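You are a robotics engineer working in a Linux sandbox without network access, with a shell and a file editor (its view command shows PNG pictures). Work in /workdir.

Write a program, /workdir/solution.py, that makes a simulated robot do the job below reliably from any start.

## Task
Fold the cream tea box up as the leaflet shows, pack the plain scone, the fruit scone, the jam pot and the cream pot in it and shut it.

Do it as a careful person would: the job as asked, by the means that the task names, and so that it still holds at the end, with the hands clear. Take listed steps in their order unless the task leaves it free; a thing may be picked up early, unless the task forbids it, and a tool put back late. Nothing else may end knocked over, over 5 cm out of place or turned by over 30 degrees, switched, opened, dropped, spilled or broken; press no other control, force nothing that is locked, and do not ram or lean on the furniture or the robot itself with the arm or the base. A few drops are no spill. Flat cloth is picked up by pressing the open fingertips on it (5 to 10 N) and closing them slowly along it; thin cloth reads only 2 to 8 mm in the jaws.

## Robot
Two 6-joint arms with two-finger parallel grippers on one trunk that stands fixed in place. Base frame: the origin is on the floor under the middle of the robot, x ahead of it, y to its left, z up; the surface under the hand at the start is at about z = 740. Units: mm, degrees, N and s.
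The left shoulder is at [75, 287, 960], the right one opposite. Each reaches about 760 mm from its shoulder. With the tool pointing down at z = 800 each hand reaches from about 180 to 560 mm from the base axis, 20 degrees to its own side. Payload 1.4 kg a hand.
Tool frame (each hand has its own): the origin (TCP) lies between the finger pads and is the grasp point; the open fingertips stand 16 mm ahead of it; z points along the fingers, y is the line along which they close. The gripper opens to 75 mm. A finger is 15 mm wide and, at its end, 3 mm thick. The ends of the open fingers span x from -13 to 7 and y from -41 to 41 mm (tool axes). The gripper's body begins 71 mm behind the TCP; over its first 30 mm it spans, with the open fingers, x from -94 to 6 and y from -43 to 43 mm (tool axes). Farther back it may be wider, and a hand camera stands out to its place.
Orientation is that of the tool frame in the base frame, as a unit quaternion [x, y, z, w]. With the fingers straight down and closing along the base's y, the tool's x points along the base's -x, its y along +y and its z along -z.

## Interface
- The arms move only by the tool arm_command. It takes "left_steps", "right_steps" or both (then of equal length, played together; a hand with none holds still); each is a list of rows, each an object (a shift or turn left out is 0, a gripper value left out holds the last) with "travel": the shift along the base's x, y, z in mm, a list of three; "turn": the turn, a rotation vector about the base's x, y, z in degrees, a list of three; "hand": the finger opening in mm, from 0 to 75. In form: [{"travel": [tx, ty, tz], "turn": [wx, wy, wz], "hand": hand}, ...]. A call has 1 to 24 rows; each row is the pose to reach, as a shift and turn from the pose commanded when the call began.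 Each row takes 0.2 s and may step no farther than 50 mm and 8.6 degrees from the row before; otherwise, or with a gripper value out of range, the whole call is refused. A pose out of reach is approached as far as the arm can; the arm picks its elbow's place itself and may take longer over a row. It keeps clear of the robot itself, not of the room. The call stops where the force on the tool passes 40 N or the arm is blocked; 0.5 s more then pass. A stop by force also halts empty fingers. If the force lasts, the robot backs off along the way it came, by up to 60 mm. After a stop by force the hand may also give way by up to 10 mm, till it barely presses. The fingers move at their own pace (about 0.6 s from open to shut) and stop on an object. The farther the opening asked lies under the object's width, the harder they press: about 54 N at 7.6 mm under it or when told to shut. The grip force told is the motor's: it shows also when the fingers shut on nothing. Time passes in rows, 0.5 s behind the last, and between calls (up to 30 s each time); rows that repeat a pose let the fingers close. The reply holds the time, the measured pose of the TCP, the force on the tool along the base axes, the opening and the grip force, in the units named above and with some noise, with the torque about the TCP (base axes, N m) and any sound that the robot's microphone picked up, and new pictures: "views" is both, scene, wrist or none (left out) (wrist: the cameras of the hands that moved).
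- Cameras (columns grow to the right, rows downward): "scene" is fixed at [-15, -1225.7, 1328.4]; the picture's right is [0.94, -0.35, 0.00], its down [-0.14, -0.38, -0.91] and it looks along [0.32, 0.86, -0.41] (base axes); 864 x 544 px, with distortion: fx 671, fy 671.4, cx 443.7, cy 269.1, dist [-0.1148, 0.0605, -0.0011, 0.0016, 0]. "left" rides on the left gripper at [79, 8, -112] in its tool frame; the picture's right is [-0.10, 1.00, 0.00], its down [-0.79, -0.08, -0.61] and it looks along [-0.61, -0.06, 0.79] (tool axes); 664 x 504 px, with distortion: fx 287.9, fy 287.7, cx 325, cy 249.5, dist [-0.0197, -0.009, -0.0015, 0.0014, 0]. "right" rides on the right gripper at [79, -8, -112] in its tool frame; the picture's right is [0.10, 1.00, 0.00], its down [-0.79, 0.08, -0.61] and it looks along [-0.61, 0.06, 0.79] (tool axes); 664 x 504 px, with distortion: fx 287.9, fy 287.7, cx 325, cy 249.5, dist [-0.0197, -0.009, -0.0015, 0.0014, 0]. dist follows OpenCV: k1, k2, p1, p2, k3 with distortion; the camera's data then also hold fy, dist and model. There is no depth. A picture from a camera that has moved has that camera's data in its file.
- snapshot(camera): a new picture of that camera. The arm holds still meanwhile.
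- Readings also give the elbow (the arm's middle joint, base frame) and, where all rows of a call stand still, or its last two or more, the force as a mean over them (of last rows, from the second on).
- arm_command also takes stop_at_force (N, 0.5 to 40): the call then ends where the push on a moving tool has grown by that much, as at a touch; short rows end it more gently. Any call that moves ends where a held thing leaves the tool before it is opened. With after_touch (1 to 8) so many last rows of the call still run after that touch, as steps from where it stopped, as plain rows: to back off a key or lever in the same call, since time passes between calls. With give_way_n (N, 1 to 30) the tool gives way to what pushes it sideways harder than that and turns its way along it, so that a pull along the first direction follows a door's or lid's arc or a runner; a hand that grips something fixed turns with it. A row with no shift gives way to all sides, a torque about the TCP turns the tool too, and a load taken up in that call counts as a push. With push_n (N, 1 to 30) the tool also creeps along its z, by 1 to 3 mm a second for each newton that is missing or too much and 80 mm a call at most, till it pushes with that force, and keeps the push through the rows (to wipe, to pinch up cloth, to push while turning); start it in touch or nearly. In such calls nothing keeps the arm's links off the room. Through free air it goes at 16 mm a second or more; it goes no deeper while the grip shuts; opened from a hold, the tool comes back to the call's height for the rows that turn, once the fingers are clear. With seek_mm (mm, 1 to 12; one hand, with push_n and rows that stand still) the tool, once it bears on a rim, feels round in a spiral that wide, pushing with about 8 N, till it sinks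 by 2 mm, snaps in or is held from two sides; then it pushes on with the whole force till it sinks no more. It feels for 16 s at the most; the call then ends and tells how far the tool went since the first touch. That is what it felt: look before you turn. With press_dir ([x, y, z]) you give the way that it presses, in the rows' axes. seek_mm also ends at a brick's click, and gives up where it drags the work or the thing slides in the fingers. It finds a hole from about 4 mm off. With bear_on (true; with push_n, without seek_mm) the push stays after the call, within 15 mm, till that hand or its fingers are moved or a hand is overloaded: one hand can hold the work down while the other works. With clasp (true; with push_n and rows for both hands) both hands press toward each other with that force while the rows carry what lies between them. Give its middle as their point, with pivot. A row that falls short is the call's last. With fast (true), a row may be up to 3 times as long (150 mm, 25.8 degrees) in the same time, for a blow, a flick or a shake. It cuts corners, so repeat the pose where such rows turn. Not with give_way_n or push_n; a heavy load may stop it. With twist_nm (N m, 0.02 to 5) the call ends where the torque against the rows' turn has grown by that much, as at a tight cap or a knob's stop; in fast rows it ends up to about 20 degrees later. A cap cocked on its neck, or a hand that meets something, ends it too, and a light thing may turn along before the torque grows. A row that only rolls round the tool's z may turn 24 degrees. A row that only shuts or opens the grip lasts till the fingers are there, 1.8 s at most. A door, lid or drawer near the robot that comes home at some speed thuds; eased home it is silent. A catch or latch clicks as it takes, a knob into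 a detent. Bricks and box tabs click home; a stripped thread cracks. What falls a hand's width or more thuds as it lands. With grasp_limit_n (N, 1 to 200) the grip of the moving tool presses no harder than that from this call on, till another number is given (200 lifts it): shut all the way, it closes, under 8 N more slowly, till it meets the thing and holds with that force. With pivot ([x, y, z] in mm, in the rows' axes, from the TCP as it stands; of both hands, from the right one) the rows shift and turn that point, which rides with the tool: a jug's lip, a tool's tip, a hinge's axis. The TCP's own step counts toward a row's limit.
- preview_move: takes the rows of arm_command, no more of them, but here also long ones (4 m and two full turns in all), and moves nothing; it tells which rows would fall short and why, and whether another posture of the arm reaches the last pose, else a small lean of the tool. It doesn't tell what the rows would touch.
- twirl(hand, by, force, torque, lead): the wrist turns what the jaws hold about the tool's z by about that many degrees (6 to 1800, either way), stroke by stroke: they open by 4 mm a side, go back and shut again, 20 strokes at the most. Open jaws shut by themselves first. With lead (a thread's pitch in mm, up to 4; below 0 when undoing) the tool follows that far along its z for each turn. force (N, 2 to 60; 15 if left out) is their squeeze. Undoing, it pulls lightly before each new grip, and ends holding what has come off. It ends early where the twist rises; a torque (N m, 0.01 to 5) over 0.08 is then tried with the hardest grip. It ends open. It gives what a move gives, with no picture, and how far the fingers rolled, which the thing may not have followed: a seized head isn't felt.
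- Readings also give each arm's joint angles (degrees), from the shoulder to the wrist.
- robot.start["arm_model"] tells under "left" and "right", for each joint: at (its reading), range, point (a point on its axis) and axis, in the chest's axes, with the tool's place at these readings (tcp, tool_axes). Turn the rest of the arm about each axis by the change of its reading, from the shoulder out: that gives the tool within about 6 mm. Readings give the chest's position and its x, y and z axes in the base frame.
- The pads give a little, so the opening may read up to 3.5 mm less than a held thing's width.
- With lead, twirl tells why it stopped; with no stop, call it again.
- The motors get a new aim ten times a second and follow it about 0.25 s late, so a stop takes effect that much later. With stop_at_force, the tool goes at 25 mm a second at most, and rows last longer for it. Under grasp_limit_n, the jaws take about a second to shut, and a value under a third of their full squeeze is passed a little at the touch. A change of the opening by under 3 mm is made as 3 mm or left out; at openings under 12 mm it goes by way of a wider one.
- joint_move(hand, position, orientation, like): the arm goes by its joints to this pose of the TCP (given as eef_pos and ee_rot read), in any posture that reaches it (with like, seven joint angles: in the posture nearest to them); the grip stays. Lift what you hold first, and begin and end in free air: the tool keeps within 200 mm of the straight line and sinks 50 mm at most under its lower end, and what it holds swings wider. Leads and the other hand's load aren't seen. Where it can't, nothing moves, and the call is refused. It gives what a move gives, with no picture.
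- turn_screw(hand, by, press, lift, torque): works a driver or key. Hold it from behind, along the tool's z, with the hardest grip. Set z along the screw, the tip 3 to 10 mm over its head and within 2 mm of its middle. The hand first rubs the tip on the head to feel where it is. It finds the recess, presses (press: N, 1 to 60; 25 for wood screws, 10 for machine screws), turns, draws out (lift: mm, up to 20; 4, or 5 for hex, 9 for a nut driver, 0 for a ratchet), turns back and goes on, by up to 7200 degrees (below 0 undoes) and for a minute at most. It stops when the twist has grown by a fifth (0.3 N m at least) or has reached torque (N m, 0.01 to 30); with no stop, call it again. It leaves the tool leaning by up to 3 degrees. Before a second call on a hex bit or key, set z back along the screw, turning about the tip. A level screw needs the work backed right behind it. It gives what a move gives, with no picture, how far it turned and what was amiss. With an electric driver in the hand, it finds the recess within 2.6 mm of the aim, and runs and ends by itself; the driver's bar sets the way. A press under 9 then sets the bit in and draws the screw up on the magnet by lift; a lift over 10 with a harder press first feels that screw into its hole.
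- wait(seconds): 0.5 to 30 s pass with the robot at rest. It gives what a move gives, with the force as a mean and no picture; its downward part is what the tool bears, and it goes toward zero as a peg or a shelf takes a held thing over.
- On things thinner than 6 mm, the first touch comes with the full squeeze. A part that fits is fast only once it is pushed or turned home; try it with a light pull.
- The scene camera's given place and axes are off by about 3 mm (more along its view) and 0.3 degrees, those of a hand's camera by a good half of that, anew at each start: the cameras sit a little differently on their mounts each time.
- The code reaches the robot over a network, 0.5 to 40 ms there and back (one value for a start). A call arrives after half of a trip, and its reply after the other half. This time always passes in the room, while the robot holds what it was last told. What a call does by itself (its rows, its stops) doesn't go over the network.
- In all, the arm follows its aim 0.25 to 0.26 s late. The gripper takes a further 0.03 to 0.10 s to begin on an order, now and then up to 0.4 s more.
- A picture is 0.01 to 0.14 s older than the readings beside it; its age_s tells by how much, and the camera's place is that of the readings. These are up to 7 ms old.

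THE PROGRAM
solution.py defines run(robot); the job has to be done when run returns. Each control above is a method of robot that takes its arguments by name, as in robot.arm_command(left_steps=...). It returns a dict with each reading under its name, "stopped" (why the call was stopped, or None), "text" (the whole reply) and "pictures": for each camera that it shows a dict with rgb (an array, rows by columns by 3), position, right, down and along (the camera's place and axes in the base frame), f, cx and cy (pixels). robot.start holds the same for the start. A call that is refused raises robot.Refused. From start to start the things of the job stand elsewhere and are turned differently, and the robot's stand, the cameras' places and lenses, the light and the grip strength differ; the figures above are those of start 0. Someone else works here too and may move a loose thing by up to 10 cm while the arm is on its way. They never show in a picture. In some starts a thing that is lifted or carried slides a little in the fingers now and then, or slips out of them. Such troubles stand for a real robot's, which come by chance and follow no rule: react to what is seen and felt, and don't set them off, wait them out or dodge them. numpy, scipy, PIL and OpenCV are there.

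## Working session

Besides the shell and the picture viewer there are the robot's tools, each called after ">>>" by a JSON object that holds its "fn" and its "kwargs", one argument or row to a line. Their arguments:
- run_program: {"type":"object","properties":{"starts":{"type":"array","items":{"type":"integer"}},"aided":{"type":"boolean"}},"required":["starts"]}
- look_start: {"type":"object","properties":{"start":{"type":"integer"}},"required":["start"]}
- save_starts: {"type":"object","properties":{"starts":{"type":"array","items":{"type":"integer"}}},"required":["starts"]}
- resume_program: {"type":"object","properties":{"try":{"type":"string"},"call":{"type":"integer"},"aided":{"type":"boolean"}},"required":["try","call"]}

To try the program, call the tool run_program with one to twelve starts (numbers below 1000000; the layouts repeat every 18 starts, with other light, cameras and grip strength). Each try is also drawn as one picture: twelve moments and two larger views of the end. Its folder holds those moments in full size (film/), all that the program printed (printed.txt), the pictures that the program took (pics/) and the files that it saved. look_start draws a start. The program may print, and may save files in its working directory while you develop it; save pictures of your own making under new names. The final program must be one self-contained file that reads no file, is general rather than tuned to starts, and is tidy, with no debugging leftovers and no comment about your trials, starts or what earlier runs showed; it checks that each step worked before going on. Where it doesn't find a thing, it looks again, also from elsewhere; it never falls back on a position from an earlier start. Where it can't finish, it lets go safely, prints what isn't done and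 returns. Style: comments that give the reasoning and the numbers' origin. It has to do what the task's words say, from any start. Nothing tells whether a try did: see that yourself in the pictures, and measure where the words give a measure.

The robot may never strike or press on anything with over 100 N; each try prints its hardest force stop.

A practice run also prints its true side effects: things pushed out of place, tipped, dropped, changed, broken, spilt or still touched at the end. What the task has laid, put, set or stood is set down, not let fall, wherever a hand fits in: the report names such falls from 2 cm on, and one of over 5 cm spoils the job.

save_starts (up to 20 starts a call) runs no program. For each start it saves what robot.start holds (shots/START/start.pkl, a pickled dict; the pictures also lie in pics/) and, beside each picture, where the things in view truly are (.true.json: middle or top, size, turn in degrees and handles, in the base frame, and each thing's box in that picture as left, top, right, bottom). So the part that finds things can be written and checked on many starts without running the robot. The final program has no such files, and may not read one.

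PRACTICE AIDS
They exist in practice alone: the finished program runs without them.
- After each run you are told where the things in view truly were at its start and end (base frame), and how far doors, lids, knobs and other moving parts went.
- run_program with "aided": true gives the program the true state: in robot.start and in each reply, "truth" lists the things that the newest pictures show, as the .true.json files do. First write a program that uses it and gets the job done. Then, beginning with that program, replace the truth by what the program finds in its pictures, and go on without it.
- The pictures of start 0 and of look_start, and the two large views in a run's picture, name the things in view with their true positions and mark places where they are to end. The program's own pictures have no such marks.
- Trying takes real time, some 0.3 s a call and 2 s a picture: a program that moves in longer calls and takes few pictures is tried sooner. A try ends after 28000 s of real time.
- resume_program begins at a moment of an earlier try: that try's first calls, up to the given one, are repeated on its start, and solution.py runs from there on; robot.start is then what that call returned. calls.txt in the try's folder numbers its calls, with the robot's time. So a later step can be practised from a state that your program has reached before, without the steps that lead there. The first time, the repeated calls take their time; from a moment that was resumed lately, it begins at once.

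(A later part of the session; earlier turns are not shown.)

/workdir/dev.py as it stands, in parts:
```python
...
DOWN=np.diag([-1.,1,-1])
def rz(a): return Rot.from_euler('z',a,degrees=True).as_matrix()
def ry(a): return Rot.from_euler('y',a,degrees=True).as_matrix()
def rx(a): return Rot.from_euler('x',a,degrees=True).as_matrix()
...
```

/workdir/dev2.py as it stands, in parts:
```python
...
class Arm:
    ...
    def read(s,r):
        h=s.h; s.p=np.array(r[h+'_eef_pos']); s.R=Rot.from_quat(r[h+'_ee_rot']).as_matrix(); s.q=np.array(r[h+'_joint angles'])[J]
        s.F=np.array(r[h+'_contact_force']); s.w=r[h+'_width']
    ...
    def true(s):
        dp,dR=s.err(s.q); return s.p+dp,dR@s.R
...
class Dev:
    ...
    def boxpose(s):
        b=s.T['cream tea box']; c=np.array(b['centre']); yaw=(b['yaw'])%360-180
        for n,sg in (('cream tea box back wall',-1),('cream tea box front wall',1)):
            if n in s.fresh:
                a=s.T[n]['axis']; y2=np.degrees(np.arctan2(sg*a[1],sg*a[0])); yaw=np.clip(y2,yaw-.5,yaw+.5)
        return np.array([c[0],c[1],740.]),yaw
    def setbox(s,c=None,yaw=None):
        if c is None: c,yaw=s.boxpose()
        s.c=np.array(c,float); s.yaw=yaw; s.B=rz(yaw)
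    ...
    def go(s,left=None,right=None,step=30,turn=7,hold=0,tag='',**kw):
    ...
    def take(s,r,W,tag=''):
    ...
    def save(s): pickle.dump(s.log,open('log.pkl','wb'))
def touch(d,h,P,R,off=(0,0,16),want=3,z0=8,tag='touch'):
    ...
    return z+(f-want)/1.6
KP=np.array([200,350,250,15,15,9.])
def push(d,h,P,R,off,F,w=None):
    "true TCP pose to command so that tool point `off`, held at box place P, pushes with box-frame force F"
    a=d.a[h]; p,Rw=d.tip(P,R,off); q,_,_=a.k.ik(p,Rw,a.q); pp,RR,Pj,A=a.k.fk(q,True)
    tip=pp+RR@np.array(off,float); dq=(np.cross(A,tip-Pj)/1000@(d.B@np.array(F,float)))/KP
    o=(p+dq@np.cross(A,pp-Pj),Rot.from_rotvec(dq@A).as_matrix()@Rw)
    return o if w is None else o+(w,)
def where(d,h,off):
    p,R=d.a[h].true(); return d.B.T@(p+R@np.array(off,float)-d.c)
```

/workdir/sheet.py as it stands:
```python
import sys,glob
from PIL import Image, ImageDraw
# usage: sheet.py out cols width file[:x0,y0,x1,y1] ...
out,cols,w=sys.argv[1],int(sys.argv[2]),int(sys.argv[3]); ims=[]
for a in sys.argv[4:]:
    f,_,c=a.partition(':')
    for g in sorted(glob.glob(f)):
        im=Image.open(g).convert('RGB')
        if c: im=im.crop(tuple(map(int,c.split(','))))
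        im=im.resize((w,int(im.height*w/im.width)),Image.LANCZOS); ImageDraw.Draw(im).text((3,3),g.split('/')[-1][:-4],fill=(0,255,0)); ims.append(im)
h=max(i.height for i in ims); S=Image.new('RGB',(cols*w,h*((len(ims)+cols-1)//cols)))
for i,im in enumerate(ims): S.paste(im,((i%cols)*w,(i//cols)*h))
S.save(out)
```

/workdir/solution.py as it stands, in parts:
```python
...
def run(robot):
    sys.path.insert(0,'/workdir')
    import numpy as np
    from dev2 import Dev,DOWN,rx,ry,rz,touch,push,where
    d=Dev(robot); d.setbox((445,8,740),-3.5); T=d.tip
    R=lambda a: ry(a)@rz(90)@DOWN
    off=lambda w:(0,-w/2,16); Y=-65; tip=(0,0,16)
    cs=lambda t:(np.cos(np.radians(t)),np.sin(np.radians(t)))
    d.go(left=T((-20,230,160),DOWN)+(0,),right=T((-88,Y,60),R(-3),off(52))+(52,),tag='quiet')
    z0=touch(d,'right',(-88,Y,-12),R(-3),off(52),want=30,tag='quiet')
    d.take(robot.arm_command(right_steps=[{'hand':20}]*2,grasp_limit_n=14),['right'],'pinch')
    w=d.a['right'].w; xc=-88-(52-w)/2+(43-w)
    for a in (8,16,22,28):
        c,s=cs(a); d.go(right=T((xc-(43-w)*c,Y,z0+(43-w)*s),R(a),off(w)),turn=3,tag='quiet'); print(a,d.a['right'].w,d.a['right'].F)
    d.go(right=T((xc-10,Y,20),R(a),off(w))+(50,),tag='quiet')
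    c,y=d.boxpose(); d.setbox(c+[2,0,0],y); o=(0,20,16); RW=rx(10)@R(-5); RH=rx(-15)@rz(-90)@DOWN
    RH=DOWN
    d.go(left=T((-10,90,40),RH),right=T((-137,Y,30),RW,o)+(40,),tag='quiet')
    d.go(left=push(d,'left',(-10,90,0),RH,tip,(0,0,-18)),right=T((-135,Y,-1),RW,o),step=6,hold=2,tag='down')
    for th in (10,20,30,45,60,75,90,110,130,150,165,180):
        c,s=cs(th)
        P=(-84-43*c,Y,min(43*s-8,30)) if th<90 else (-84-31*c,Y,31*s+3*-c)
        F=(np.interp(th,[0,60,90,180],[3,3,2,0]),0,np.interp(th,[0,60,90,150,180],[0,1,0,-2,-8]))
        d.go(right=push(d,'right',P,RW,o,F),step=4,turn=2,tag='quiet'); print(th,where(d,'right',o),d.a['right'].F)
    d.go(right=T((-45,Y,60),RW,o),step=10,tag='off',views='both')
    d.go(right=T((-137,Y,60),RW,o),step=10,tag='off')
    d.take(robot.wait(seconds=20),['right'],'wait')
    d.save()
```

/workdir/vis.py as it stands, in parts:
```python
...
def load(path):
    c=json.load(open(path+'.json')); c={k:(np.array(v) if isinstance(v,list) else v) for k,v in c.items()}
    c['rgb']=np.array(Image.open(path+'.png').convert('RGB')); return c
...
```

>>> {"fn": "run_program", "kwargs": {
  "starts": [0],
  "aided": true
}}

```text
start 0: the program ran to its end; ended at 64 s after 27 calls; force stops 0; side effects: tea carton is still touched; tea carton front is still touched; picture: runs/020_start0/film.png
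truly, at the start (base frame, mm): cream tea box middle [443.0, 8.0, 741.0], turned 176.0 degrees; plain scone middle [447.0, 347.0, 760.0], turned 157.0 degrees; cream tea box inside top [442.0, 6.0, 743.0], turned 176.0 degrees; fruit scone middle [530.0, 312.0, 760.0], turned -163.0 degrees; jam pot middle [465.0, -460.0, 760.0], turned 110.0 degrees; cream pot middle [380.0, -490.0, 759.0], turned 110.0 degrees; cream tea box right back ear middle [330.0, -95.0, 741.0], turned to 0.0 degrees (shut 90.0, open 0.0); cream tea box right lid wing middle [333.0, -205.0, 741.0], turned to 0.0 degrees (shut 90.0, open 0.0); cream tea box right front ear middle [344.0, 127.0, 741.0], turned to -0.0 degrees (shut 90.0, open 0.0); cream tea box right side middle [337.0, 15.0, 741.0], turned to 0.0 degrees (shut 90.0, open 0.0); cream tea box lid middle [429.0, -208.0, 741.0], turned to 0.0 degrees (shut 90.0, open 0.0); cream tea box back wall middle [436.0, -103.0, 741.0], turned to -0.0 degrees (shut 90.0, open 0.0); cream tea box front wall middle [450.0, 118.0, 741.0], turned to -0.0 degrees (shut 90.0, open 0.0); cream tea box wall top middle [451.0, 143.0, 741.0], turned to 0.0 degrees (shut 90.0, open 0.0); cream tea box lid flap middle [423.0, -309.0, 741.0], turned to 0.0 degrees (shut 90.0, open 0.0); cream tea box inner wall middle [453.0, 168.0, 741.0], turned to 0.0 degrees (shut 90.0, open 0.0)
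truly, at the end (base frame, mm): cream tea box middle [432.0, 8.0, 742.0], turned 177.0 degrees; plain scone middle [447.0, 347.0, 760.0], turned 157.0 degrees; cream tea box inside top [432.0, 7.0, 743.0], turned 177.0 degrees; fruit scone middle [530.0, 312.0, 760.0], turned -163.0 degrees; jam pot middle [465.0, -460.0, 760.0], turned 110.0 degrees; cream pot middle [380.0, -490.0, 759.0], turned 110.0 degrees; cream tea box front wall middle [438.0, 119.0, 742.0], turned to 0.2 degrees (shut 90.0, open 0.0); cream tea box wall top middle [440.0, 144.0, 742.0], turned to -0.0 degrees (shut 90.0, open 0.0); cream tea box inner wall middle [441.0, 168.0, 742.0], turned to -0.0 degrees (shut 90.0, open 0.0); cream tea box right back ear middle [321.0, -96.0, 742.0], turned to 0.4 degrees (shut 90.0, open 0.0); cream tea box right front ear middle [333.0, 127.0, 742.0], turned to 0.1 degrees (shut 90.0, open 0.0); cream tea box right side middle [327.0, 14.0, 742.0], turned to 0.7 degrees (shut 90.0, open 0.0); cream tea box left front ear middle [544.0, 115.0, 741.0], turned to 0.2 degrees (shut 90.0, open 0.0); cream tea box left side middle [538.0, 3.0, 742.0], turned to 0.0 degrees (shut 90.0, open 0.0); cream tea box back wall middle [426.0, -102.0, 742.0], turned to -0.3 degrees (shut 90.0, open 0.0); cream tea box right lid wing middle [325.0, -205.0, 742.0], turned to 0.0 degrees (shut 90.0, open 0.0)
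truly, parts that move: cream tea box right back ear turns from 90 (shut) to 0 (open) degrees: 0 at the start, 0 to 0.4 on the way, 0.4 at the end; cream tea box right lid wing turns from 90 (shut) to 0 (open) degrees: 0 at the start, 0 to 0 on the way, 0 at the end; cream tea box right front ear turns from 90 (shut) to 0 (open) degrees: -0 at the start, -0 to 0.1 on the way, 0.1 at the end; cream tea box right side turns from 90 (shut) to 0 (open) degrees: 0 at the start, 0 to 10.7 on the way, 0.7 at the end; cream tea box lid turns from 90 (shut) to 0 (open) degrees: 0 at the start, -0.2 to 0 on the way, 0 at the end; cream tea box back wall turns from 90 (shut) to 0 (open) degrees: -0 at the start, -0.3 to 0.3 on the way, -0.3 at the end; cream tea box front wall turns from 90 (shut) to 0 (open) degrees: -0 at the start, -0 to 0.3 on the way, 0.2 at the end; cream tea box wall top turns from 90 (shut) to 0 (open) degrees: 0 at the start, 0 to 0 on the way, -0 at the end
      box[443.   8.] z741 -3.4 tilt0 
5 pinch t=13.5 | R tip[-116.6  -70.1   -8.3] lag[  2.6   4.5 -13.3] 2.1d F[-4.3  3.5 29.9] w39.2
      box[437.   9.] z741 -3.4 tilt0 
      box[437.   9.] z741 -3.4 tilt0 RS=11
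8 39.2 [-3.6  2.7 25.1]
      box[434.   8.] z741 -3.4 tilt0 
16 22.7 [ 2.5  2.8 21.9]
      box[433.   8.] z741 -3.4 tilt0 
22 19.3 [ 2.2  2.  19.4]
28 19.3 [ 3.6  0.7 14.7]
      box[432.   8.] z741 -3.4 tilt0 
12 down t=24.8 | L tip[-8.4 91.2 -1.9] lag[  2.5   1.  -11.1] 0.6d F[ 2.1  0.1 18.4] w0.0 | R tip[-115.4  -64.4    2.2] lag[ 0.3 -0.9 -1.5] 0.4d F[-1.2 -0.3  0.8] w41.2
      box[432.   8.] z742 -3.4 tilt0 
      box[432.   8.] z742 -2.9 tilt0 RS=1
10 [-124.7  -64.2    0.4] [-4.1 -0.7 -0.6]
20 [-115.3  -61.1    7.5] [ 2.2  3.  -1.4]
30 [-110.   -60.4   13.9] [-0.4 -0.1 -1.5]
45 [-102.8  -60.2   23.3] [ 0.1  0.6 -0.9]
60 [-93.1 -59.8  31.2] [-0.8 -0.6 -0.1]
75 [-84.3 -61.3  32.1] [-2.5 -1.3  0.1]
90 [-74.5 -62.4  32.9] [-2.6 -2.4  1. ]
110 [-66.3 -62.6  31.2] [-2.4 -2.2  0.7]
130 [-59.7 -64.1  27. ] [-2.9 -0.3  1. ]
150 [-55.  -65.5  17.9] [-2.3 -1.3  0.2]
165 [-55.2 -66.1   9. ] [ 0.1 -1.   0.2]
180 [-57.  -67.9   0.1] [-0.8 -0.8  0.9]
25 off t=40.9 | R tip[-26.3 -64.8  60.3] lag[ 1.2 -0.5  1.4] 0.4d F[ 0.1 -0.7 -1.3] w41.2
26 off t=43.5 | R tip[-117.1  -65.9   61.5] lag[-0.   0.6  0.2] 0.1d F[ 1.1  1.3 -0.2] w41.2
27 wait t=64.0 | R tip[-117.   -65.9   61.6] lag[-0.1  0.5  0.1] 0.1d F[ 0.2 -0.2  0.3] w41.2
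```

```bash
cd /workdir
python3 - <<'E'
s=open('solution.py').read()
a=s.index("    d.go(left=T((-20,230"); b=s.index("    c,y=d.boxpose()")
s=s[:a]+'''    d.go(left=T((-20,230,160),DOWN)+(0,),right=T((-60,Y,60),R(-3),off(75))+(75,),tag='quiet')
    z0=touch(d,'right',(-60,Y,-12),R(-3),off(75),want=28,tag='quiet')
    d.take(robot.arm_command(right_steps=[{'hand':55}]*2,grasp_limit_n=14),['right'],'pinch')
    w=d.a['right'].w; xc=-60-(75-w)/2
    d.go(right=T((xc,Y,z0-1.5),R(15),off(w)),turn=2,tag='tilt')
    d.go(right=T((xc,Y,20),R(15),off(w))+(75,),tag='quiet')
'''+s[b:]
s=s.replace("T((-10,90,40),RH)","T((-10,80,40),RH)").replace("(-10,90,0)","(-10,80,0)").replace("min(43*s-8,30)","min(43*s-7,30)").replace("[3,3,2,0]","[4,4,2,0]")
open('solution.py','w').write(s)
E
```

```text
(no output)
```

>>> {"fn": "run_program", "kwargs": {
  "starts": [0],
  "aided": true
}}

```text
start 0: the program ran to its end; ended at 62 s after 24 calls; force stops 0; side effects: tea carton is still touched; picture: runs/021_start0/film.png
truly, at the start (base frame, mm): cream tea box middle [443.0, 8.0, 741.0], turned 176.0 degrees; plain scone middle [447.0, 347.0, 760.0], turned 157.0 degrees; cream tea box inside top [442.0, 6.0, 743.0], turned 176.0 degrees; fruit scone middle [530.0, 312.0, 760.0], turned -163.0 degrees; jam pot middle [465.0, -460.0, 760.0], turned 110.0 degrees; cream pot middle [380.0, -490.0, 759.0], turned 110.0 degrees; cream tea box right back ear middle [330.0, -95.0, 741.0], turned to 0.0 degrees (shut 90.0, open 0.0); cream tea box right lid wing middle [333.0, -205.0, 741.0], turned to 0.0 degrees (shut 90.0, open 0.0); cream tea box right front ear middle [344.0, 127.0, 741.0], turned to -0.0 degrees (shut 90.0, open 0.0); cream tea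 box right side middle [337.0, 15.0, 741.0], turned to 0.0 degrees (shut 90.0, open 0.0); cream tea box lid middle [429.0, -208.0, 741.0], turned to 0.0 degrees (shut 90.0, open 0.0); cream tea box back wall middle [436.0, -103.0, 741.0], turned to -0.0 degrees (shut 90.0, open 0.0); cream tea box front wall middle [450.0, 118.0, 741.0], turned to -0.0 degrees (shut 90.0, open 0.0); cream tea box wall top middle [451.0, 143.0, 741.0], turned to 0.0 degrees (shut 90.0, open 0.0); cream tea box lid flap middle [423.0, -309.0, 741.0], turned to 0.0 degrees (shut 90.0, open 0.0); cream tea box inner wall middle [453.0, 168.0, 741.0], turned to 0.0 degrees (shut 90.0, open 0.0)
truly, at the end (base frame, mm): cream tea box middle [439.0, 8.0, 741.0], turned 177.0 degrees; plain scone middle [447.0, 347.0, 760.0], turned 157.0 degrees; cream tea box inside top [439.0, 6.0, 743.0], turned 177.0 degrees; fruit scone middle [530.0, 312.0, 760.0], turned -163.0 degrees; jam pot middle [465.0, -460.0, 760.0], turned 110.0 degrees; cream pot middle [380.0, -490.0, 759.0], turned 110.0 degrees; cream tea box front wall middle [444.0, 119.0, 742.0], turned to 0.1 degrees (shut 90.0, open 0.0); cream tea box wall top middle [446.0, 144.0, 742.0], turned to -0.0 degrees (shut 90.0, open 0.0); cream tea box inner wall middle [447.0, 168.0, 742.0], turned to -0.0 degrees (shut 90.0, open 0.0); cream tea box right back ear middle [329.0, -97.0, 745.0], turned to 0.2 degrees (shut 90.0, open 0.0); cream tea box right side middle [334.0, 13.0, 745.0], turned to 9.2 degrees (shut 90.0, open 0.0); cream tea box right front ear middle [340.0, 126.0, 745.0], turned to -0.0 degrees (shut 90.0, open 0.0); cream tea box left front ear middle [550.0, 116.0, 742.0], turned to 0.1 degrees (shut 90.0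, open 0.0); cream tea box left side middle [545.0, 3.0, 741.0], turned to 0.0 degrees (shut 90.0, open 0.0); cream tea box back wall middle [434.0, -103.0, 742.0], turned to 0.0 degrees (shut 90.0, open 0.0); cream tea box right lid wing middle [333.0, -206.0, 742.0], turned to 0.0 degrees (shut 90.0, open 0.0)
truly, parts that move: cream tea box right back ear turns from 90 (shut) to 0 (open) degrees: 0 at the start, 0 to 0.2 on the way, 0.2 at the end; cream tea box right lid wing turns from 90 (shut) to 0 (open) degrees: 0 at the start, 0 to 0 on the way, 0 at the end; cream tea box right front ear turns from 90 (shut) to 0 (open) degrees: -0 at the start, -0 to -0 on the way, -0 at the end; cream tea box right side turns from 90 (shut) to 0 (open) degrees: 0 at the start, 0 to 26.9 on the way, 9.2 at the end; cream tea box lid turns from 90 (shut) to 0 (open) degrees: 0 at the start, -0.2 to 0 on the way, -0 at the end; cream tea box back wall turns from 90 (shut) to 0 (open) degrees: -0 at the start, -0.2 to 0.2 on the way, 0 at the end; cream tea box front wall turns from 90 (shut) to 0 (open) degrees: -0 at the start, -0 to 0.2 on the way, 0.1 at the end; cream tea box wall top turns from 90 (shut) to 0 (open) degrees: 0 at the start, 0 to 0 on the way, -0 at the end
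      box[443.   8.] z741 -3.4 tilt0 
5 pinch t=13.4 | R tip[-102.3  -69.1   -6.9] lag[  4.7   3.6 -13.3] 1.9d F[-3.9  2.4 28.9] w64.3
      box[437.   9.] z741 -3.4 tilt0 
6 tilt t=16.0 | R tip[-101.4  -67.8    2.9] lag[  5.    2.4 -14.4] 1.5d F[-2.   2.6 23. ] w62.1
      box[437.   9.] z741 -3.4 tilt0 RS=27
      box[438.   8.] z741 -3.4 tilt0 RS=7
9 down t=22.5 | L tip[-7.8 81.8 -2.3] lag[  1.7   0.5 -11.2] 0.9d F[-2.3  0.8 18.5] w0.0 | R tip[-115.3  -66.3    2.2] lag[ 0.2  0.9 -1.5] 0.2d F[-1.2 -0.5  1.3] w40.3
10 [-124.7  -64.1    1.6] [-5.8 -1.3  0.8]
      box[439.   8.] z742 -2.9 tilt0 RS=14
20 [-123.4  -64.     7.2] [-4.3 -0.2 -1.7]
      box[439.   8.] z741 -2.9 tilt0 RS=9
30 [-108.5  -61.2   15.5] [ 0.4  0.5 -1.2]
45 [-98.4 -59.4  25.3] [ 2.9  2.7 -2.1]
60 [-88.1 -59.7  32.4] [-1.9  0.   1.1]
75 [-81.8 -61.6  32.3] [-2.  -1.8  0.6]
90 [-74.3 -62.1  32.7] [-2.1 -1.3  1.3]
110 [-66.7 -62.9  31.2] [-2.  -1.1 -0.2]
130 [-59.5 -64.3  25.8] [-1.7 -1.7  0.3]
150 [-55.  -65.1  17.6] [-3.  -2.7  1.5]
165 [-54.9 -66.1   8.6] [-2.2 -0.5  1.2]
180 [-57.  -67.5   0.2] [ 0.3 -0.4  0.3]
22 off t=38.5 | R tip[-25.9 -66.   60.6] lag[0.7 0.7 1.1] 0.3d F[ 2.1  2.  -2.4] w40.3
23 off t=41.1 | R tip[-117.9  -65.9   61.5] lag[0.8 0.6 0.2] 0.3d F[ 2.9  1.6 -0.9] w40.3
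24 wait t=61.7 | R tip[-118.1  -65.9   61.6] lag[1.  0.6 0.1] 0.3d F[ 1.   0.1 -0.9] w40.3
```

```bash
cd /workdir && cat runs/021_start0/calls.txt | head -12 && python3 - <<'E'
import pickle
for r in ('013','014','021'):
    for e in pickle.load(open(f'runs/{r}_start0/log.pkl','rb')):
        if e['tag']=='pinch': print(r,e['reply']['right_grip_force'])
E
sed -i 's|^KP=np.array(\[200,350,250,15,15,9.\])|KP=1/(1/np.array([200,350,250,15,15,9.])+np.radians([.05,.05,.17,1.1,.5,.5]))|' dev2.py
cat > solution.py <<'E'
import os,sys
def run(robot):
    sys.path.insert(0,'/workdir')
    import numpy as np
    from dev2 import Dev,DOWN,rx,ry,rz,touch,push,where
    d=Dev(robot); d.setbox((440,8,740),-3.4); T=d.tip
    R=lambda a: ry(a)@rz(90)@DOWN
    Y=-60; tip=(0,0,16)
    cs=lambda t:(np.cos(np.radians(t)),np.sin(np.radians(t)))
    o=(0,20,16); RW=rx(5)@R(-15); RH=DOWN
    d.go(left=T((-10,70,40),RH),right=T((-137,Y,30),RW,o)+(40,),tag='quiet')
    d.go(left=push(d,'left',(-10,70,2),RH,tip,(0,0,-25)),right=T((-135,Y,-1),RW,o),step=6,hold=2,tag='down')
    for th in (7,12,17,23,30,45,60,75,90,110,130,150,165,180):
        c,s=cs(th)
        P=(-84-43*c,Y,min(43*s-7,30)) if th<90 else (-84-31*c,Y,31*s+3*-c)
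        F=(np.interp(th,[0,30,60,90,180],[5,5,3,2,0]),0,np.interp(th,[0,15,60,90,150,180],[-1,1,1,0,-2,-8]))
        d.go(right=push(d,'right',P,R(np.interp(th,[30,90],[-15,0])),o,F),step=4,turn=2,tag='quiet'); print(th,where(d,'right',o),d.a['right'].F)
    d.go(right=T((-45,Y,60),RW,o),step=10,tag='quiet',views='both')
    d.go(right=T((-137,Y,60),RW,o),step=10,tag='quiet')
    d.take(robot.wait(seconds=20),['right'],'wait')
    d.save()
E
```

```text
1 3.2 s arm_command
2 4.6 s arm_command
3 6.3 s arm_command
4 7.7 s arm_command
5 13.4 s arm_command
6 16.0 s arm_command
7 16.9 s arm_command
8 19.7 s arm_command
9 22.5 s arm_command
10 24.5 s arm_command
11 25.4 s arm_command
12 26.4 s arm_command
013 8.7
014 15.4
014 11.1
014 11.9
021 12.7
```

>>> {"fn": "resume_program", "kwargs": {
  "try": "021_start0",
  "call": 7,
  "aided": true
}}

```text
start 0: the program ran to its end; ended at 62 s after 19 calls; force stops 0; side effects: tea carton is still touched; picture: runs/022_start0/film.png
truly, at the start (base frame, mm): cream tea box middle [443.0, 8.0, 741.0], turned 176.0 degrees; plain scone middle [447.0, 347.0, 760.0], turned 157.0 degrees; cream tea box inside top [442.0, 6.0, 743.0], turned 176.0 degrees; fruit scone middle [530.0, 312.0, 760.0], turned -163.0 degrees; jam pot middle [465.0, -460.0, 760.0], turned 110.0 degrees; cream pot middle [380.0, -490.0, 759.0], turned 110.0 degrees; cream tea box right back ear middle [330.0, -95.0, 741.0], turned to 0.0 degrees (shut 90.0, open 0.0); cream tea box right lid wing middle [333.0, -205.0, 741.0], turned to 0.0 degrees (shut 90.0, open 0.0); cream tea box right front ear middle [344.0, 127.0, 741.0], turned to -0.0 degrees (shut 90.0, open 0.0); cream tea box right side middle [337.0,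 15.0, 741.0], turned to 0.0 degrees (shut 90.0, open 0.0); cream tea box lid middle [429.0, -208.0, 741.0], turned to 0.0 degrees (shut 90.0, open 0.0); cream tea box back wall middle [436.0, -103.0, 741.0], turned to -0.0 degrees (shut 90.0, open 0.0); cream tea box front wall middle [450.0, 118.0, 741.0], turned to -0.0 degrees (shut 90.0, open 0.0); cream tea box wall top middle [451.0, 143.0, 741.0], turned to 0.0 degrees (shut 90.0, open 0.0); cream tea box lid flap middle [423.0, -309.0, 741.0], turned to 0.0 degrees (shut 90.0, open 0.0); cream tea box inner wall middle [453.0, 168.0, 741.0], turned to 0.0 degrees (shut 90.0, open 0.0)
truly, at the end (base frame, mm): cream tea box middle [438.0, 8.0, 741.0], turned 177.0 degrees; plain scone middle [447.0, 347.0, 760.0], turned 157.0 degrees; cream tea box inside top [438.0, 6.0, 743.0], turned 177.0 degrees; fruit scone middle [530.0, 312.0, 760.0], turned -163.0 degrees; jam pot middle [465.0, -460.0, 760.0], turned 110.0 degrees; cream pot middle [380.0, -490.0, 759.0], turned 110.0 degrees; cream tea box front wall middle [445.0, 119.0, 742.0], turned to 0.1 degrees (shut 90.0, open 0.0); cream tea box wall top middle [446.0, 144.0, 742.0], turned to -0.0 degrees (shut 90.0, open 0.0); cream tea box inner wall middle [447.0, 168.0, 742.0], turned to -0.0 degrees (shut 90.0, open 0.0); cream tea box right back ear middle [327.0, -96.0, 745.0], turned to 0.2 degrees (shut 90.0, open 0.0); cream tea box right side middle [333.0, 14.0, 745.0], turned to 8.5 degrees (shut 90.0, open 0.0); cream tea box right front ear middle [340.0, 127.0, 745.0], turned to -0.0 degrees (shut 90.0, open 0.0); cream tea box left front ear middle [550.0, 115.0, 742.0], turned to 0.0 degrees (shut 90.0, open 0.0); cream tea box left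 side middle [544.0, 2.0, 741.0], turned to 0.0 degrees (shut 90.0, open 0.0); cream tea box back wall middle [432.0, -102.0, 742.0], turned to 0.1 degrees (shut 90.0, open 0.0); cream tea box right lid wing middle [330.0, -205.0, 742.0], turned to 0.0 degrees (shut 90.0, open 0.0)
truly, parts that move: cream tea box right back ear turns from 90 (shut) to 0 (open) degrees: 0 at the start, 0 to 0.2 on the way, 0.2 at the end; cream tea box right lid wing turns from 90 (shut) to 0 (open) degrees: 0 at the start, 0 to 0 on the way, 0 at the end; cream tea box right front ear turns from 90 (shut) to 0 (open) degrees: -0 at the start, -0 to -0 on the way, -0 at the end; cream tea box right side turns from 90 (shut) to 0 (open) degrees: 0 at the start, 0 to 26.9 on the way, 8.5 at the end; cream tea box lid turns from 90 (shut) to 0 (open) degrees: 0 at the start, -0.2 to 0 on the way, -0.1 at the end; cream tea box back wall turns from 90 (shut) to 0 (open) degrees: -0 at the start, -0 to 0.2 on the way, 0.1 at the end; cream tea box front wall turns from 90 (shut) to 0 (open) degrees: -0 at the start, -0 to 0.1 on the way, 0.1 at the end; cream tea box wall top turns from 90 (shut) to 0 (open) degrees: 0 at the start, 0 to 0 on the way, -0 at the end
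      box[438.   8.] z741 -3.4 tilt0 RS=7
2 down t=22.8 | L tip[-10.3  74.1  -5.6] lag[  4.    0.8 -18.8] 1.8d F[-0.6  0.4 29.3] w0.0 | R tip[-115.7  -62.     6.8] lag[ 0.1  1.4 -2.6] 0.4d F[-0.1 -0.6  1.1] w40.3
      box[438.   8.] z741 -3.4 tilt0 RS=6
7 [-124.2  -58.6    0.5] [-5.4 -1.1  3.4]
      box[438.   8.] z741 -3.4 tilt0 RS=8
12 [-123.5  -58.6    2.8] [-5.5  0.2 -2. ]
      box[438.   8.] z741 -3.4 tilt0 RS=13
17 [-122.9  -58.5    6.9] [-5.2 -0.3 -4.9]
      box[438.   8.] z741 -3.4 tilt0 RS=18
23 [-121.7  -59.    10.3] [-6.   0.4 -2.6]
      box[438.   8.] z741 -3.4 tilt0 RS=8
30 [-102.1  -53.9   18.8] [ 1.3  2.9 -2. ]
45 [-94.3 -54.2  28.9] [ 2.3  1.6 -1.1]
60 [-88.9 -55.7  34.1] [ 1.9  1.6 -1.5]
75 [-81.8 -56.6  32.5] [-2.9 -3.3  0.1]
      ['right hand out of reach, approached as far as the arm can: row 2 (row 2: the arm would meet the other arm; short by 5.0 mm and 2.0 degrees)']
90 [-79.4 -56.2  32.8] [-1.3 -1.4  0. ]
      ['right hand out of reach, approached as far as the arm can: row 1 (row 1: the arm would meet the other arm; short by 3.0 mm and 1.0 degrees)']
110 [-79.4 -56.2  32.8] [-1.1 -1.2  1.4]
      ['right hand out of reach, approached as far as the arm can: row 1 (row 1: the arm would meet the other arm; short by 4.0 mm and 1.0 degrees)']
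130 [-79.4 -56.2  32.8] [-1.  -1.6  1.4]
      ['right hand out of reach, approached as far as the arm can: row 1 (row 1: the arm would meet the other arm; short by 4.0 mm and 1.0 degrees)']
150 [-79.3 -56.2  32.8] [-2.4 -1.2  0.7]
      ['right hand out of reach, approached as far as the arm can: row 1 (row 1: the arm would meet the other arm; short by 4.0 mm and 1.0 degrees)']
165 [-79.3 -56.2  32.8] [-1.3 -0.8  0.5]
      ['right hand out of reach, approached as far as the arm can: row 1 (row 1: the arm would meet the other arm; short by 4.0 mm and 0.0 degrees)']
180 [-79.3 -56.2  32.8] [-2.  -0.4  1.6]
19 wait t=62.2 | R tip[-118.1  -60.3   64.7] lag[ 0.3 -0.   0.4] 0.4d F[ 1.2  0.8 -1.2] w40.3
```

```bash
cd /workdir
cat > solution.py <<'E'
import os,sys
def run(robot):
    sys.path.insert(0,'/workdir')
    import numpy as np
    from dev2 import Dev,DOWN,rx,ry,rz,touch,push,where
    d=Dev(robot); d.setbox((440,8,740),-3.4); T=d.tip
    R=lambda a: ry(a)@rz(90)@DOWN
    Y=-60; tip=(0,0,16); off=lambda w:(0,-w/2,16)
    cs=lambda t:(np.cos(np.radians(t)),np.sin(np.radians(t)))
    for i in range(2):
        d.go(right=T((-60,Y,30),R(-3),off(75))+(75,),tag='quiet')
        z0=touch(d,'right',(-60,Y,-12),R(-3),off(75),want=28,tag='quiet')
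        d.take(robot.arm_command(right_steps=[{'hand':50}]*2,grasp_limit_n=14),['right'],'quiet')
        w=d.a['right'].w; xc=-60-(75-w)/2
        d.go(right=T((xc,Y,z0-1.5),R(15),off(w)),turn=2,tag='quiet')
        d.go(right=T((xc,Y,20),R(15),off(w))+(75,),tag='quiet')
        c,y=d.boxpose(); d.setbox(c+[2,0,0],y)
    o=(0,20,16); RW=rx(20)@R(-10); RH=DOWN
    d.go(left=T((-10,75,40),RH),right=T((-137,Y,30),RW,o)+(40,),tag='quiet')
    d.go(left=push(d,'left',(-10,75,2),RH,tip,(0,0,-25)),right=T((-135,Y,2),RW,o),step=6,hold=2,tag='down')
    t0=d.T['cream tea box right side']['now']; dep=43*cs(t0)[1]-1.5
    for th in (t0,25,35,45,60,75,90,110,130,150,165,180):
        c,s=cs(th)
        P=(-84-43*c,Y,min(43*s-dep,28)) if th<90 else (-84-31*c,Y,31*s+3*-c)
        F=(np.interp(th,[0,30,60,90,180],[6,6,5,5,0]),0,np.interp(th,[t0,25,60,90,150,180],[0,1.5,1,0,-5,-10]))
        d.go(right=push(d,'right',P,rx(20)@R(np.interp(th,[30,90],[-10,0])),o,F),step=4,turn=2,tag='quiet'); print(th,where(d,'right',o),d.a['right'].F)
    d.go(right=T((-55,Y,50),RW,o),step=10,tag='quiet',views='both')
    d.go(right=T((-137,Y,60),RW,o),step=10,tag='quiet')
    d.take(robot.wait(seconds=20),['right'],'wait')
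    d.save()
E
```

```text
(no output)
```

>>> {"fn": "resume_program", "kwargs": {
  "try": "021_start0",
  "call": 7,
  "aided": true
}}

```text
start 0: the program ran to its end; ended at 93 s after 31 calls; force stops 0; side effects: tea carton is still touched; picture: runs/023_start0/film.png
truly, at the start (base frame, mm): cream tea box middle [443.0, 8.0, 741.0], turned 176.0 degrees; plain scone middle [447.0, 347.0, 760.0], turned 157.0 degrees; cream tea box inside top [442.0, 6.0, 743.0], turned 176.0 degrees; fruit scone middle [530.0, 312.0, 760.0], turned -163.0 degrees; jam pot middle [465.0, -460.0, 760.0], turned 110.0 degrees; cream pot middle [380.0, -490.0, 759.0], turned 110.0 degrees; cream tea box right back ear middle [330.0, -95.0, 741.0], turned to 0.0 degrees (shut 90.0, open 0.0); cream tea box right lid wing middle [333.0, -205.0, 741.0], turned to 0.0 degrees (shut 90.0, open 0.0); cream tea box right front ear middle [344.0, 127.0, 741.0], turned to -0.0 degrees (shut 90.0, open 0.0); cream tea box right side middle [337.0, 15.0, 741.0], turned to 0.0 degrees (shut 90.0, open 0.0); cream tea box lid middle [429.0, -208.0, 741.0], turned to 0.0 degrees (shut 90.0, open 0.0); cream tea box back wall middle [436.0, -103.0, 741.0], turned to -0.0 degrees (shut 90.0, open 0.0); cream tea box front wall middle [450.0, 118.0, 741.0], turned to -0.0 degrees (shut 90.0, open 0.0); cream tea box wall top middle [451.0, 143.0, 741.0], turned to 0.0 degrees (shut 90.0, open 0.0); cream tea box lid flap middle [423.0, -309.0, 741.0], turned to 0.0 degrees (shut 90.0, open 0.0); cream tea box inner wall middle [453.0, 168.0, 741.0], turned to 0.0 degrees (shut 90.0, open 0.0)
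truly, at the end (base frame, mm): cream tea box middle [431.0, 6.0, 741.0], turned 178.0 degrees; plain scone middle [447.0, 347.0, 760.0], turned 157.0 degrees; cream tea box inside top [431.0, 5.0, 743.0], turned 178.0 degrees; fruit scone middle [530.0, 312.0, 760.0], turned -163.0 degrees; jam pot middle [465.0, -460.0, 760.0], turned 110.0 degrees; cream pot middle [380.0, -490.0, 759.0], turned 110.0 degrees; cream tea box front wall middle [435.0, 117.0, 742.0], turned to 0.2 degrees (shut 90.0, open 0.0); cream tea box wall top middle [436.0, 142.0, 742.0], turned to -0.0 degrees (shut 90.0, open 0.0); cream tea box right back ear middle [331.0, -99.0, 761.0], turned to -21.3 degrees (shut 90.0, open 0.0); cream tea box inner wall middle [437.0, 166.0, 742.0], turned to -0.0 degrees (shut 90.0, open 0.0); cream tea box right side middle [344.0, 10.0, 763.0], turned to 81.0 degrees (shut 90.0, open 0.0); cream tea box right front ear middle [338.0, 121.0, 761.0], turned to -21.3 degrees (shut 90.0, open 0.0); cream tea box left front ear middle [541.0, 115.0, 742.0], turned to 0.3 degrees (shut 90.0, open 0.0); cream tea box left side middle [537.0, 3.0, 742.0], turned to 0.2 degrees (shut 90.0, open 0.0); cream tea box back wall middle [427.0, -104.0, 742.0], turned to 0.1 degrees (shut 90.0, open 0.0); cream tea box right lid wing middle [327.0, -209.0, 742.0], turned to 0.0 degrees (shut 90.0, open 0.0)
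truly, parts that move: cream tea box right back ear turns from 90 (shut) to 0 (open) degrees: 0 at the start, -36 to 0.2 on the way, -21.3 at the end; cream tea box right lid wing turns from 90 (shut) to 0 (open) degrees: 0 at the start, 0 to 0 on the way, 0 at the end; cream tea box right front ear turns from 90 (shut) to 0 (open) degrees: -0 at the start, -36 to -0 on the way, -21.3 at the end; cream tea box right side turns from 90 (shut) to 0 (open) degrees: 0 at the start, 0 to 149.5 on the way, 81 at the end; cream tea box lid turns from 90 (shut) to 0 (open) degrees: 0 at the start, -0.2 to 0 on the way, -0 at the end; cream tea box back wall turns from 90 (shut) to 0 (open) degrees: -0 at the start, -0.1 to 0.2 on the way, 0.1 at the end; cream tea box front wall turns from 90 (shut) to 0 (open) degrees: -0 at the start, -0 to 0.3 on the way, 0.2 at the end; cream tea box wall top turns from 90 (shut) to 0 (open) degrees: 0 at the start, 0 to 0 on the way, -0 at the end
      box[438.   8.] z741 -3.4 tilt0 RS=7
      box[432.   8.] z741 -3.4 tilt0 RS=7
      box[432.   8.] z741 -3.4 tilt0 RS=33
      box[432.   8.] z741 -3.4 tilt0 RS=11
      box[427.   8.] z741 -3.4 tilt0 RS=11
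      box[427.   8.] z741 -3.4 tilt0 RS=37
      box[429.   6.] z741 -3.4 tilt0 RS=13
16 down t=52.7 | L tip[-10.3  79.4  -5.3] lag[  4.1   0.5 -18.1] 1.8d F[ 0.1  0.4 29.1] w0.0 | R tip[-114.7  -62.7    7.7] lag[-0.6  1.4 -2.4] 0.5d F[-1.1  0.2  1.6] w38.9
      box[429.   6.] z741 -2.9 tilt0 RS=9
12.7 [-123.9  -59.9    3.3] [-7.  -0.1  3.9]
      box[430.   6.] z741 -2.9 tilt0 RS=18
25 [-121.3  -59.5   10.8] [-4.1  0.9 -2.3]
      box[430.   6.] z741 -2.9 tilt0 RS=27
35 [-118.7  -59.8   16.8] [-4.2  3.5 -1.5]
      box[430.   6.] z742 -2.9 tilt0 RS=38
45 [-114.1  -60.6   23.3] [-11.2  -3.2   0.4]
      box[431.   6.] z741 -2.3 tilt0 RS=50
60 [-107.7  -60.8   29.8] [-8.5 -2.1  0.2]
      box[431.   6.] z741 -2.3 tilt0 RS=54
75 [-104.7  -61.    30.8] [-10.5  -2.3   3.6]
      box[431.   6.] z741 -2.3 tilt0 RS=82
90 [-86.8 -59.9  34.8] [-7.  -1.3  2.9]
      box[431.   6.] z741 -2.3 tilt0 RS=106
110 [-71.7 -59.6  32.9] [-3.3  0.6  3.7]
      box[431.   6.] z741 -2.3 tilt0 RS=124
130 [-62.4 -59.4  27.9] [-4.8 -0.1  4.7]
      box[431.   6.] z741 -2.3 tilt0 RS=137 RFE=-4 RBE=-4
150 [-57.4 -59.4  21.2] [-2.9 -1.6 12.2]
      box[431.   6.] z741 -2.3 tilt0 RS=143 RFE=-17 RBE=-17
165 [-59.  -59.7  15.3] [-3.4 -1.4 17.5]
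      box[431.   6.] z741 -2.3 tilt0 RS=150 RFE=-36 RBE=-36
180 [-60.8 -60.3   9. ] [-1.4 -2.7 29.3]
      box[431.   6.] z741 -2.3 tilt0 RS=82 RFE=-21 RBE=-21
      box[431.   6.] z741 -2.3 tilt0 RS=81 RFE=-21 RBE=-21
31 wait t=93.1 | R tip[-119.   -62.2   64.4] lag[ 1.8  0.9 -1.1] 0.6d F[ 0.9  0.3 -0.2] w38.9
```

```bash
cd /workdir
python3 - <<'E'
import json,numpy as np
for s in range(18):
    T={}
    for c in('scene','left','right'):
        for t in json.load(open(f'shots/{s}/pics/000_{c}.true.json'))['things']: T[t['name']]=t
    b=T['cream tea box']; yaw=b['yaw']%360-180
    print(s,b['centre'][:2],yaw,b['size'],[ (k.split()[0],[int(v) for v in T[k]['centre'][:2]]) for k in('plain scone','fruit scone','jam pot','cream pot') if k in T],[k for k in T if 'box' not in k and 'scone' not in k and 'pot' not in k])
E
python3 sheet.py /tmp/a.png 6 330 'shots/?/pics/000_left.png' 'shots/1?/pics/000_left.png'
```

```text
0 [443.0, 8.0] -4.0 [168.0, 178.0, 3.0] [('plain', [447, 347]), ('fruit', [530, 312]), ('jam', [465, -460]), ('cream', [380, -490])] []
1 [393.0, 63.0] -4.0 [168.0, 178.0, 3.0] [('plain', [462, 432]), ('fruit', [375, 412]), ('jam', [516, -422]), ('cream', [492, -335])] []
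2 [457.0, 111.0] -38.0 [168.0, 178.0, 3.0] [('plain', [541, 491]), ('fruit', [619, 447]), ('jam', [561, -283]), ('cream', [556, -373])] ['preserves tray']
3 [344.0, 128.0] -2.0 [168.0, 178.0, 3.0] [('plain', [429, 401]), ('fruit', [514, 430]), ('jam', [391, -420]), ('cream', [426, -337])] ['preserves tray']
4 [501.0, -10.0] -11.0 [168.0, 178.0, 3.0] [('plain', [432, 343]), ('fruit', [514, 307]), ('jam', [502, -493]), ('cream', [565, -429])] []
5 [485.0, -126.0] 4.0 [168.0, 178.0, 3.0] [('plain', [474, 262]), ('fruit', [550, 213]), ('jam', [330, -477]), ('cream', [413, -512])] ['preserves tray']
6 [392.0, 103.0] -24.0 [168.0, 178.0, 3.0] [('plain', [343, 360]), ('fruit', [372, 445]), ('jam', [427, -396]), ('cream', [512, -366])] ['preserves tray']
7 [340.0, 103.0] -13.0 [168.0, 178.0, 3.0] [('plain', [405, 417]), ('fruit', [437, 501]), ('jam', [389, -357]), ('cream', [471, -321])] ['preserves tray']
8 [409.0, -40.0] -4.0 [168.0, 178.0, 3.0] [('plain', [533, 341]), ('fruit', [622, 327]), ('jam', [615, -461]), ('cream', [531, -493])] ['preserves tray']
9 [409.0, 116.0] -5.0 [168.0, 178.0, 3.0] [('plain', [465, 470]), ('fruit', [546, 432]), ('jam', [369, -310]), ('cream', [446, -356])] []
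10 [447.0, 31.0] -21.0 [168.0, 178.0, 3.0] [('plain', [517, 343]), ('fruit', [428, 327]), ('jam', [393, -477]), ('cream', [413, -389])] []
11 [479.0, 52.0] -30.0 [168.0, 178.0, 3.0] [('plain', [481, 409]), ('fruit', [398, 444]), ('jam', [559, -417]), ('cream', [585, -331])] ['preserves tray']
12 [419.0, -43.0] 2.0 [168.0, 178.0, 3.0] [('plain', [363, 320]), ('fruit', [390, 234]), ('jam', [436, -469]), ('cream', [466, -554])] ['preserves tray']
13 [374.0, 17.0] -6.0 [168.0, 178.0, 3.0] [('plain', [545, 281]), ('fruit', [456, 295]), ('jam', [455, -515]), ('cream', [438, -426])] []
14 [387.0, 86.0] -25.0 [168.0, 178.0, 3.0] [('plain', [335, 439]), ('fruit', [362, 524]), ('jam', [491, -340]), ('cream', [411, -299])] []
15 [349.0, 76.0] 20.0 [168.0, 178.0, 3.0] [('plain', [282, 422]), ('fruit', [370, 402]), ('jam', [317, -351]), ('cream', [392, -400])] ['preserves tray']
16 [460.0, 31.0] 5.0 [168.0, 178.0, 3.0] [('plain', [413, 387]), ('fruit', [438, 301]), ('jam', [548, -452]), ('cream', [469, -410])] ['preserves tray']
17 [371.0, 101.0] 6.0 [168.0, 178.0, 3.0] [('plain', [483, 448]), ('fruit', [419, 386]), ('jam', [398, -328]), ('cream', [344, -401])] []
```

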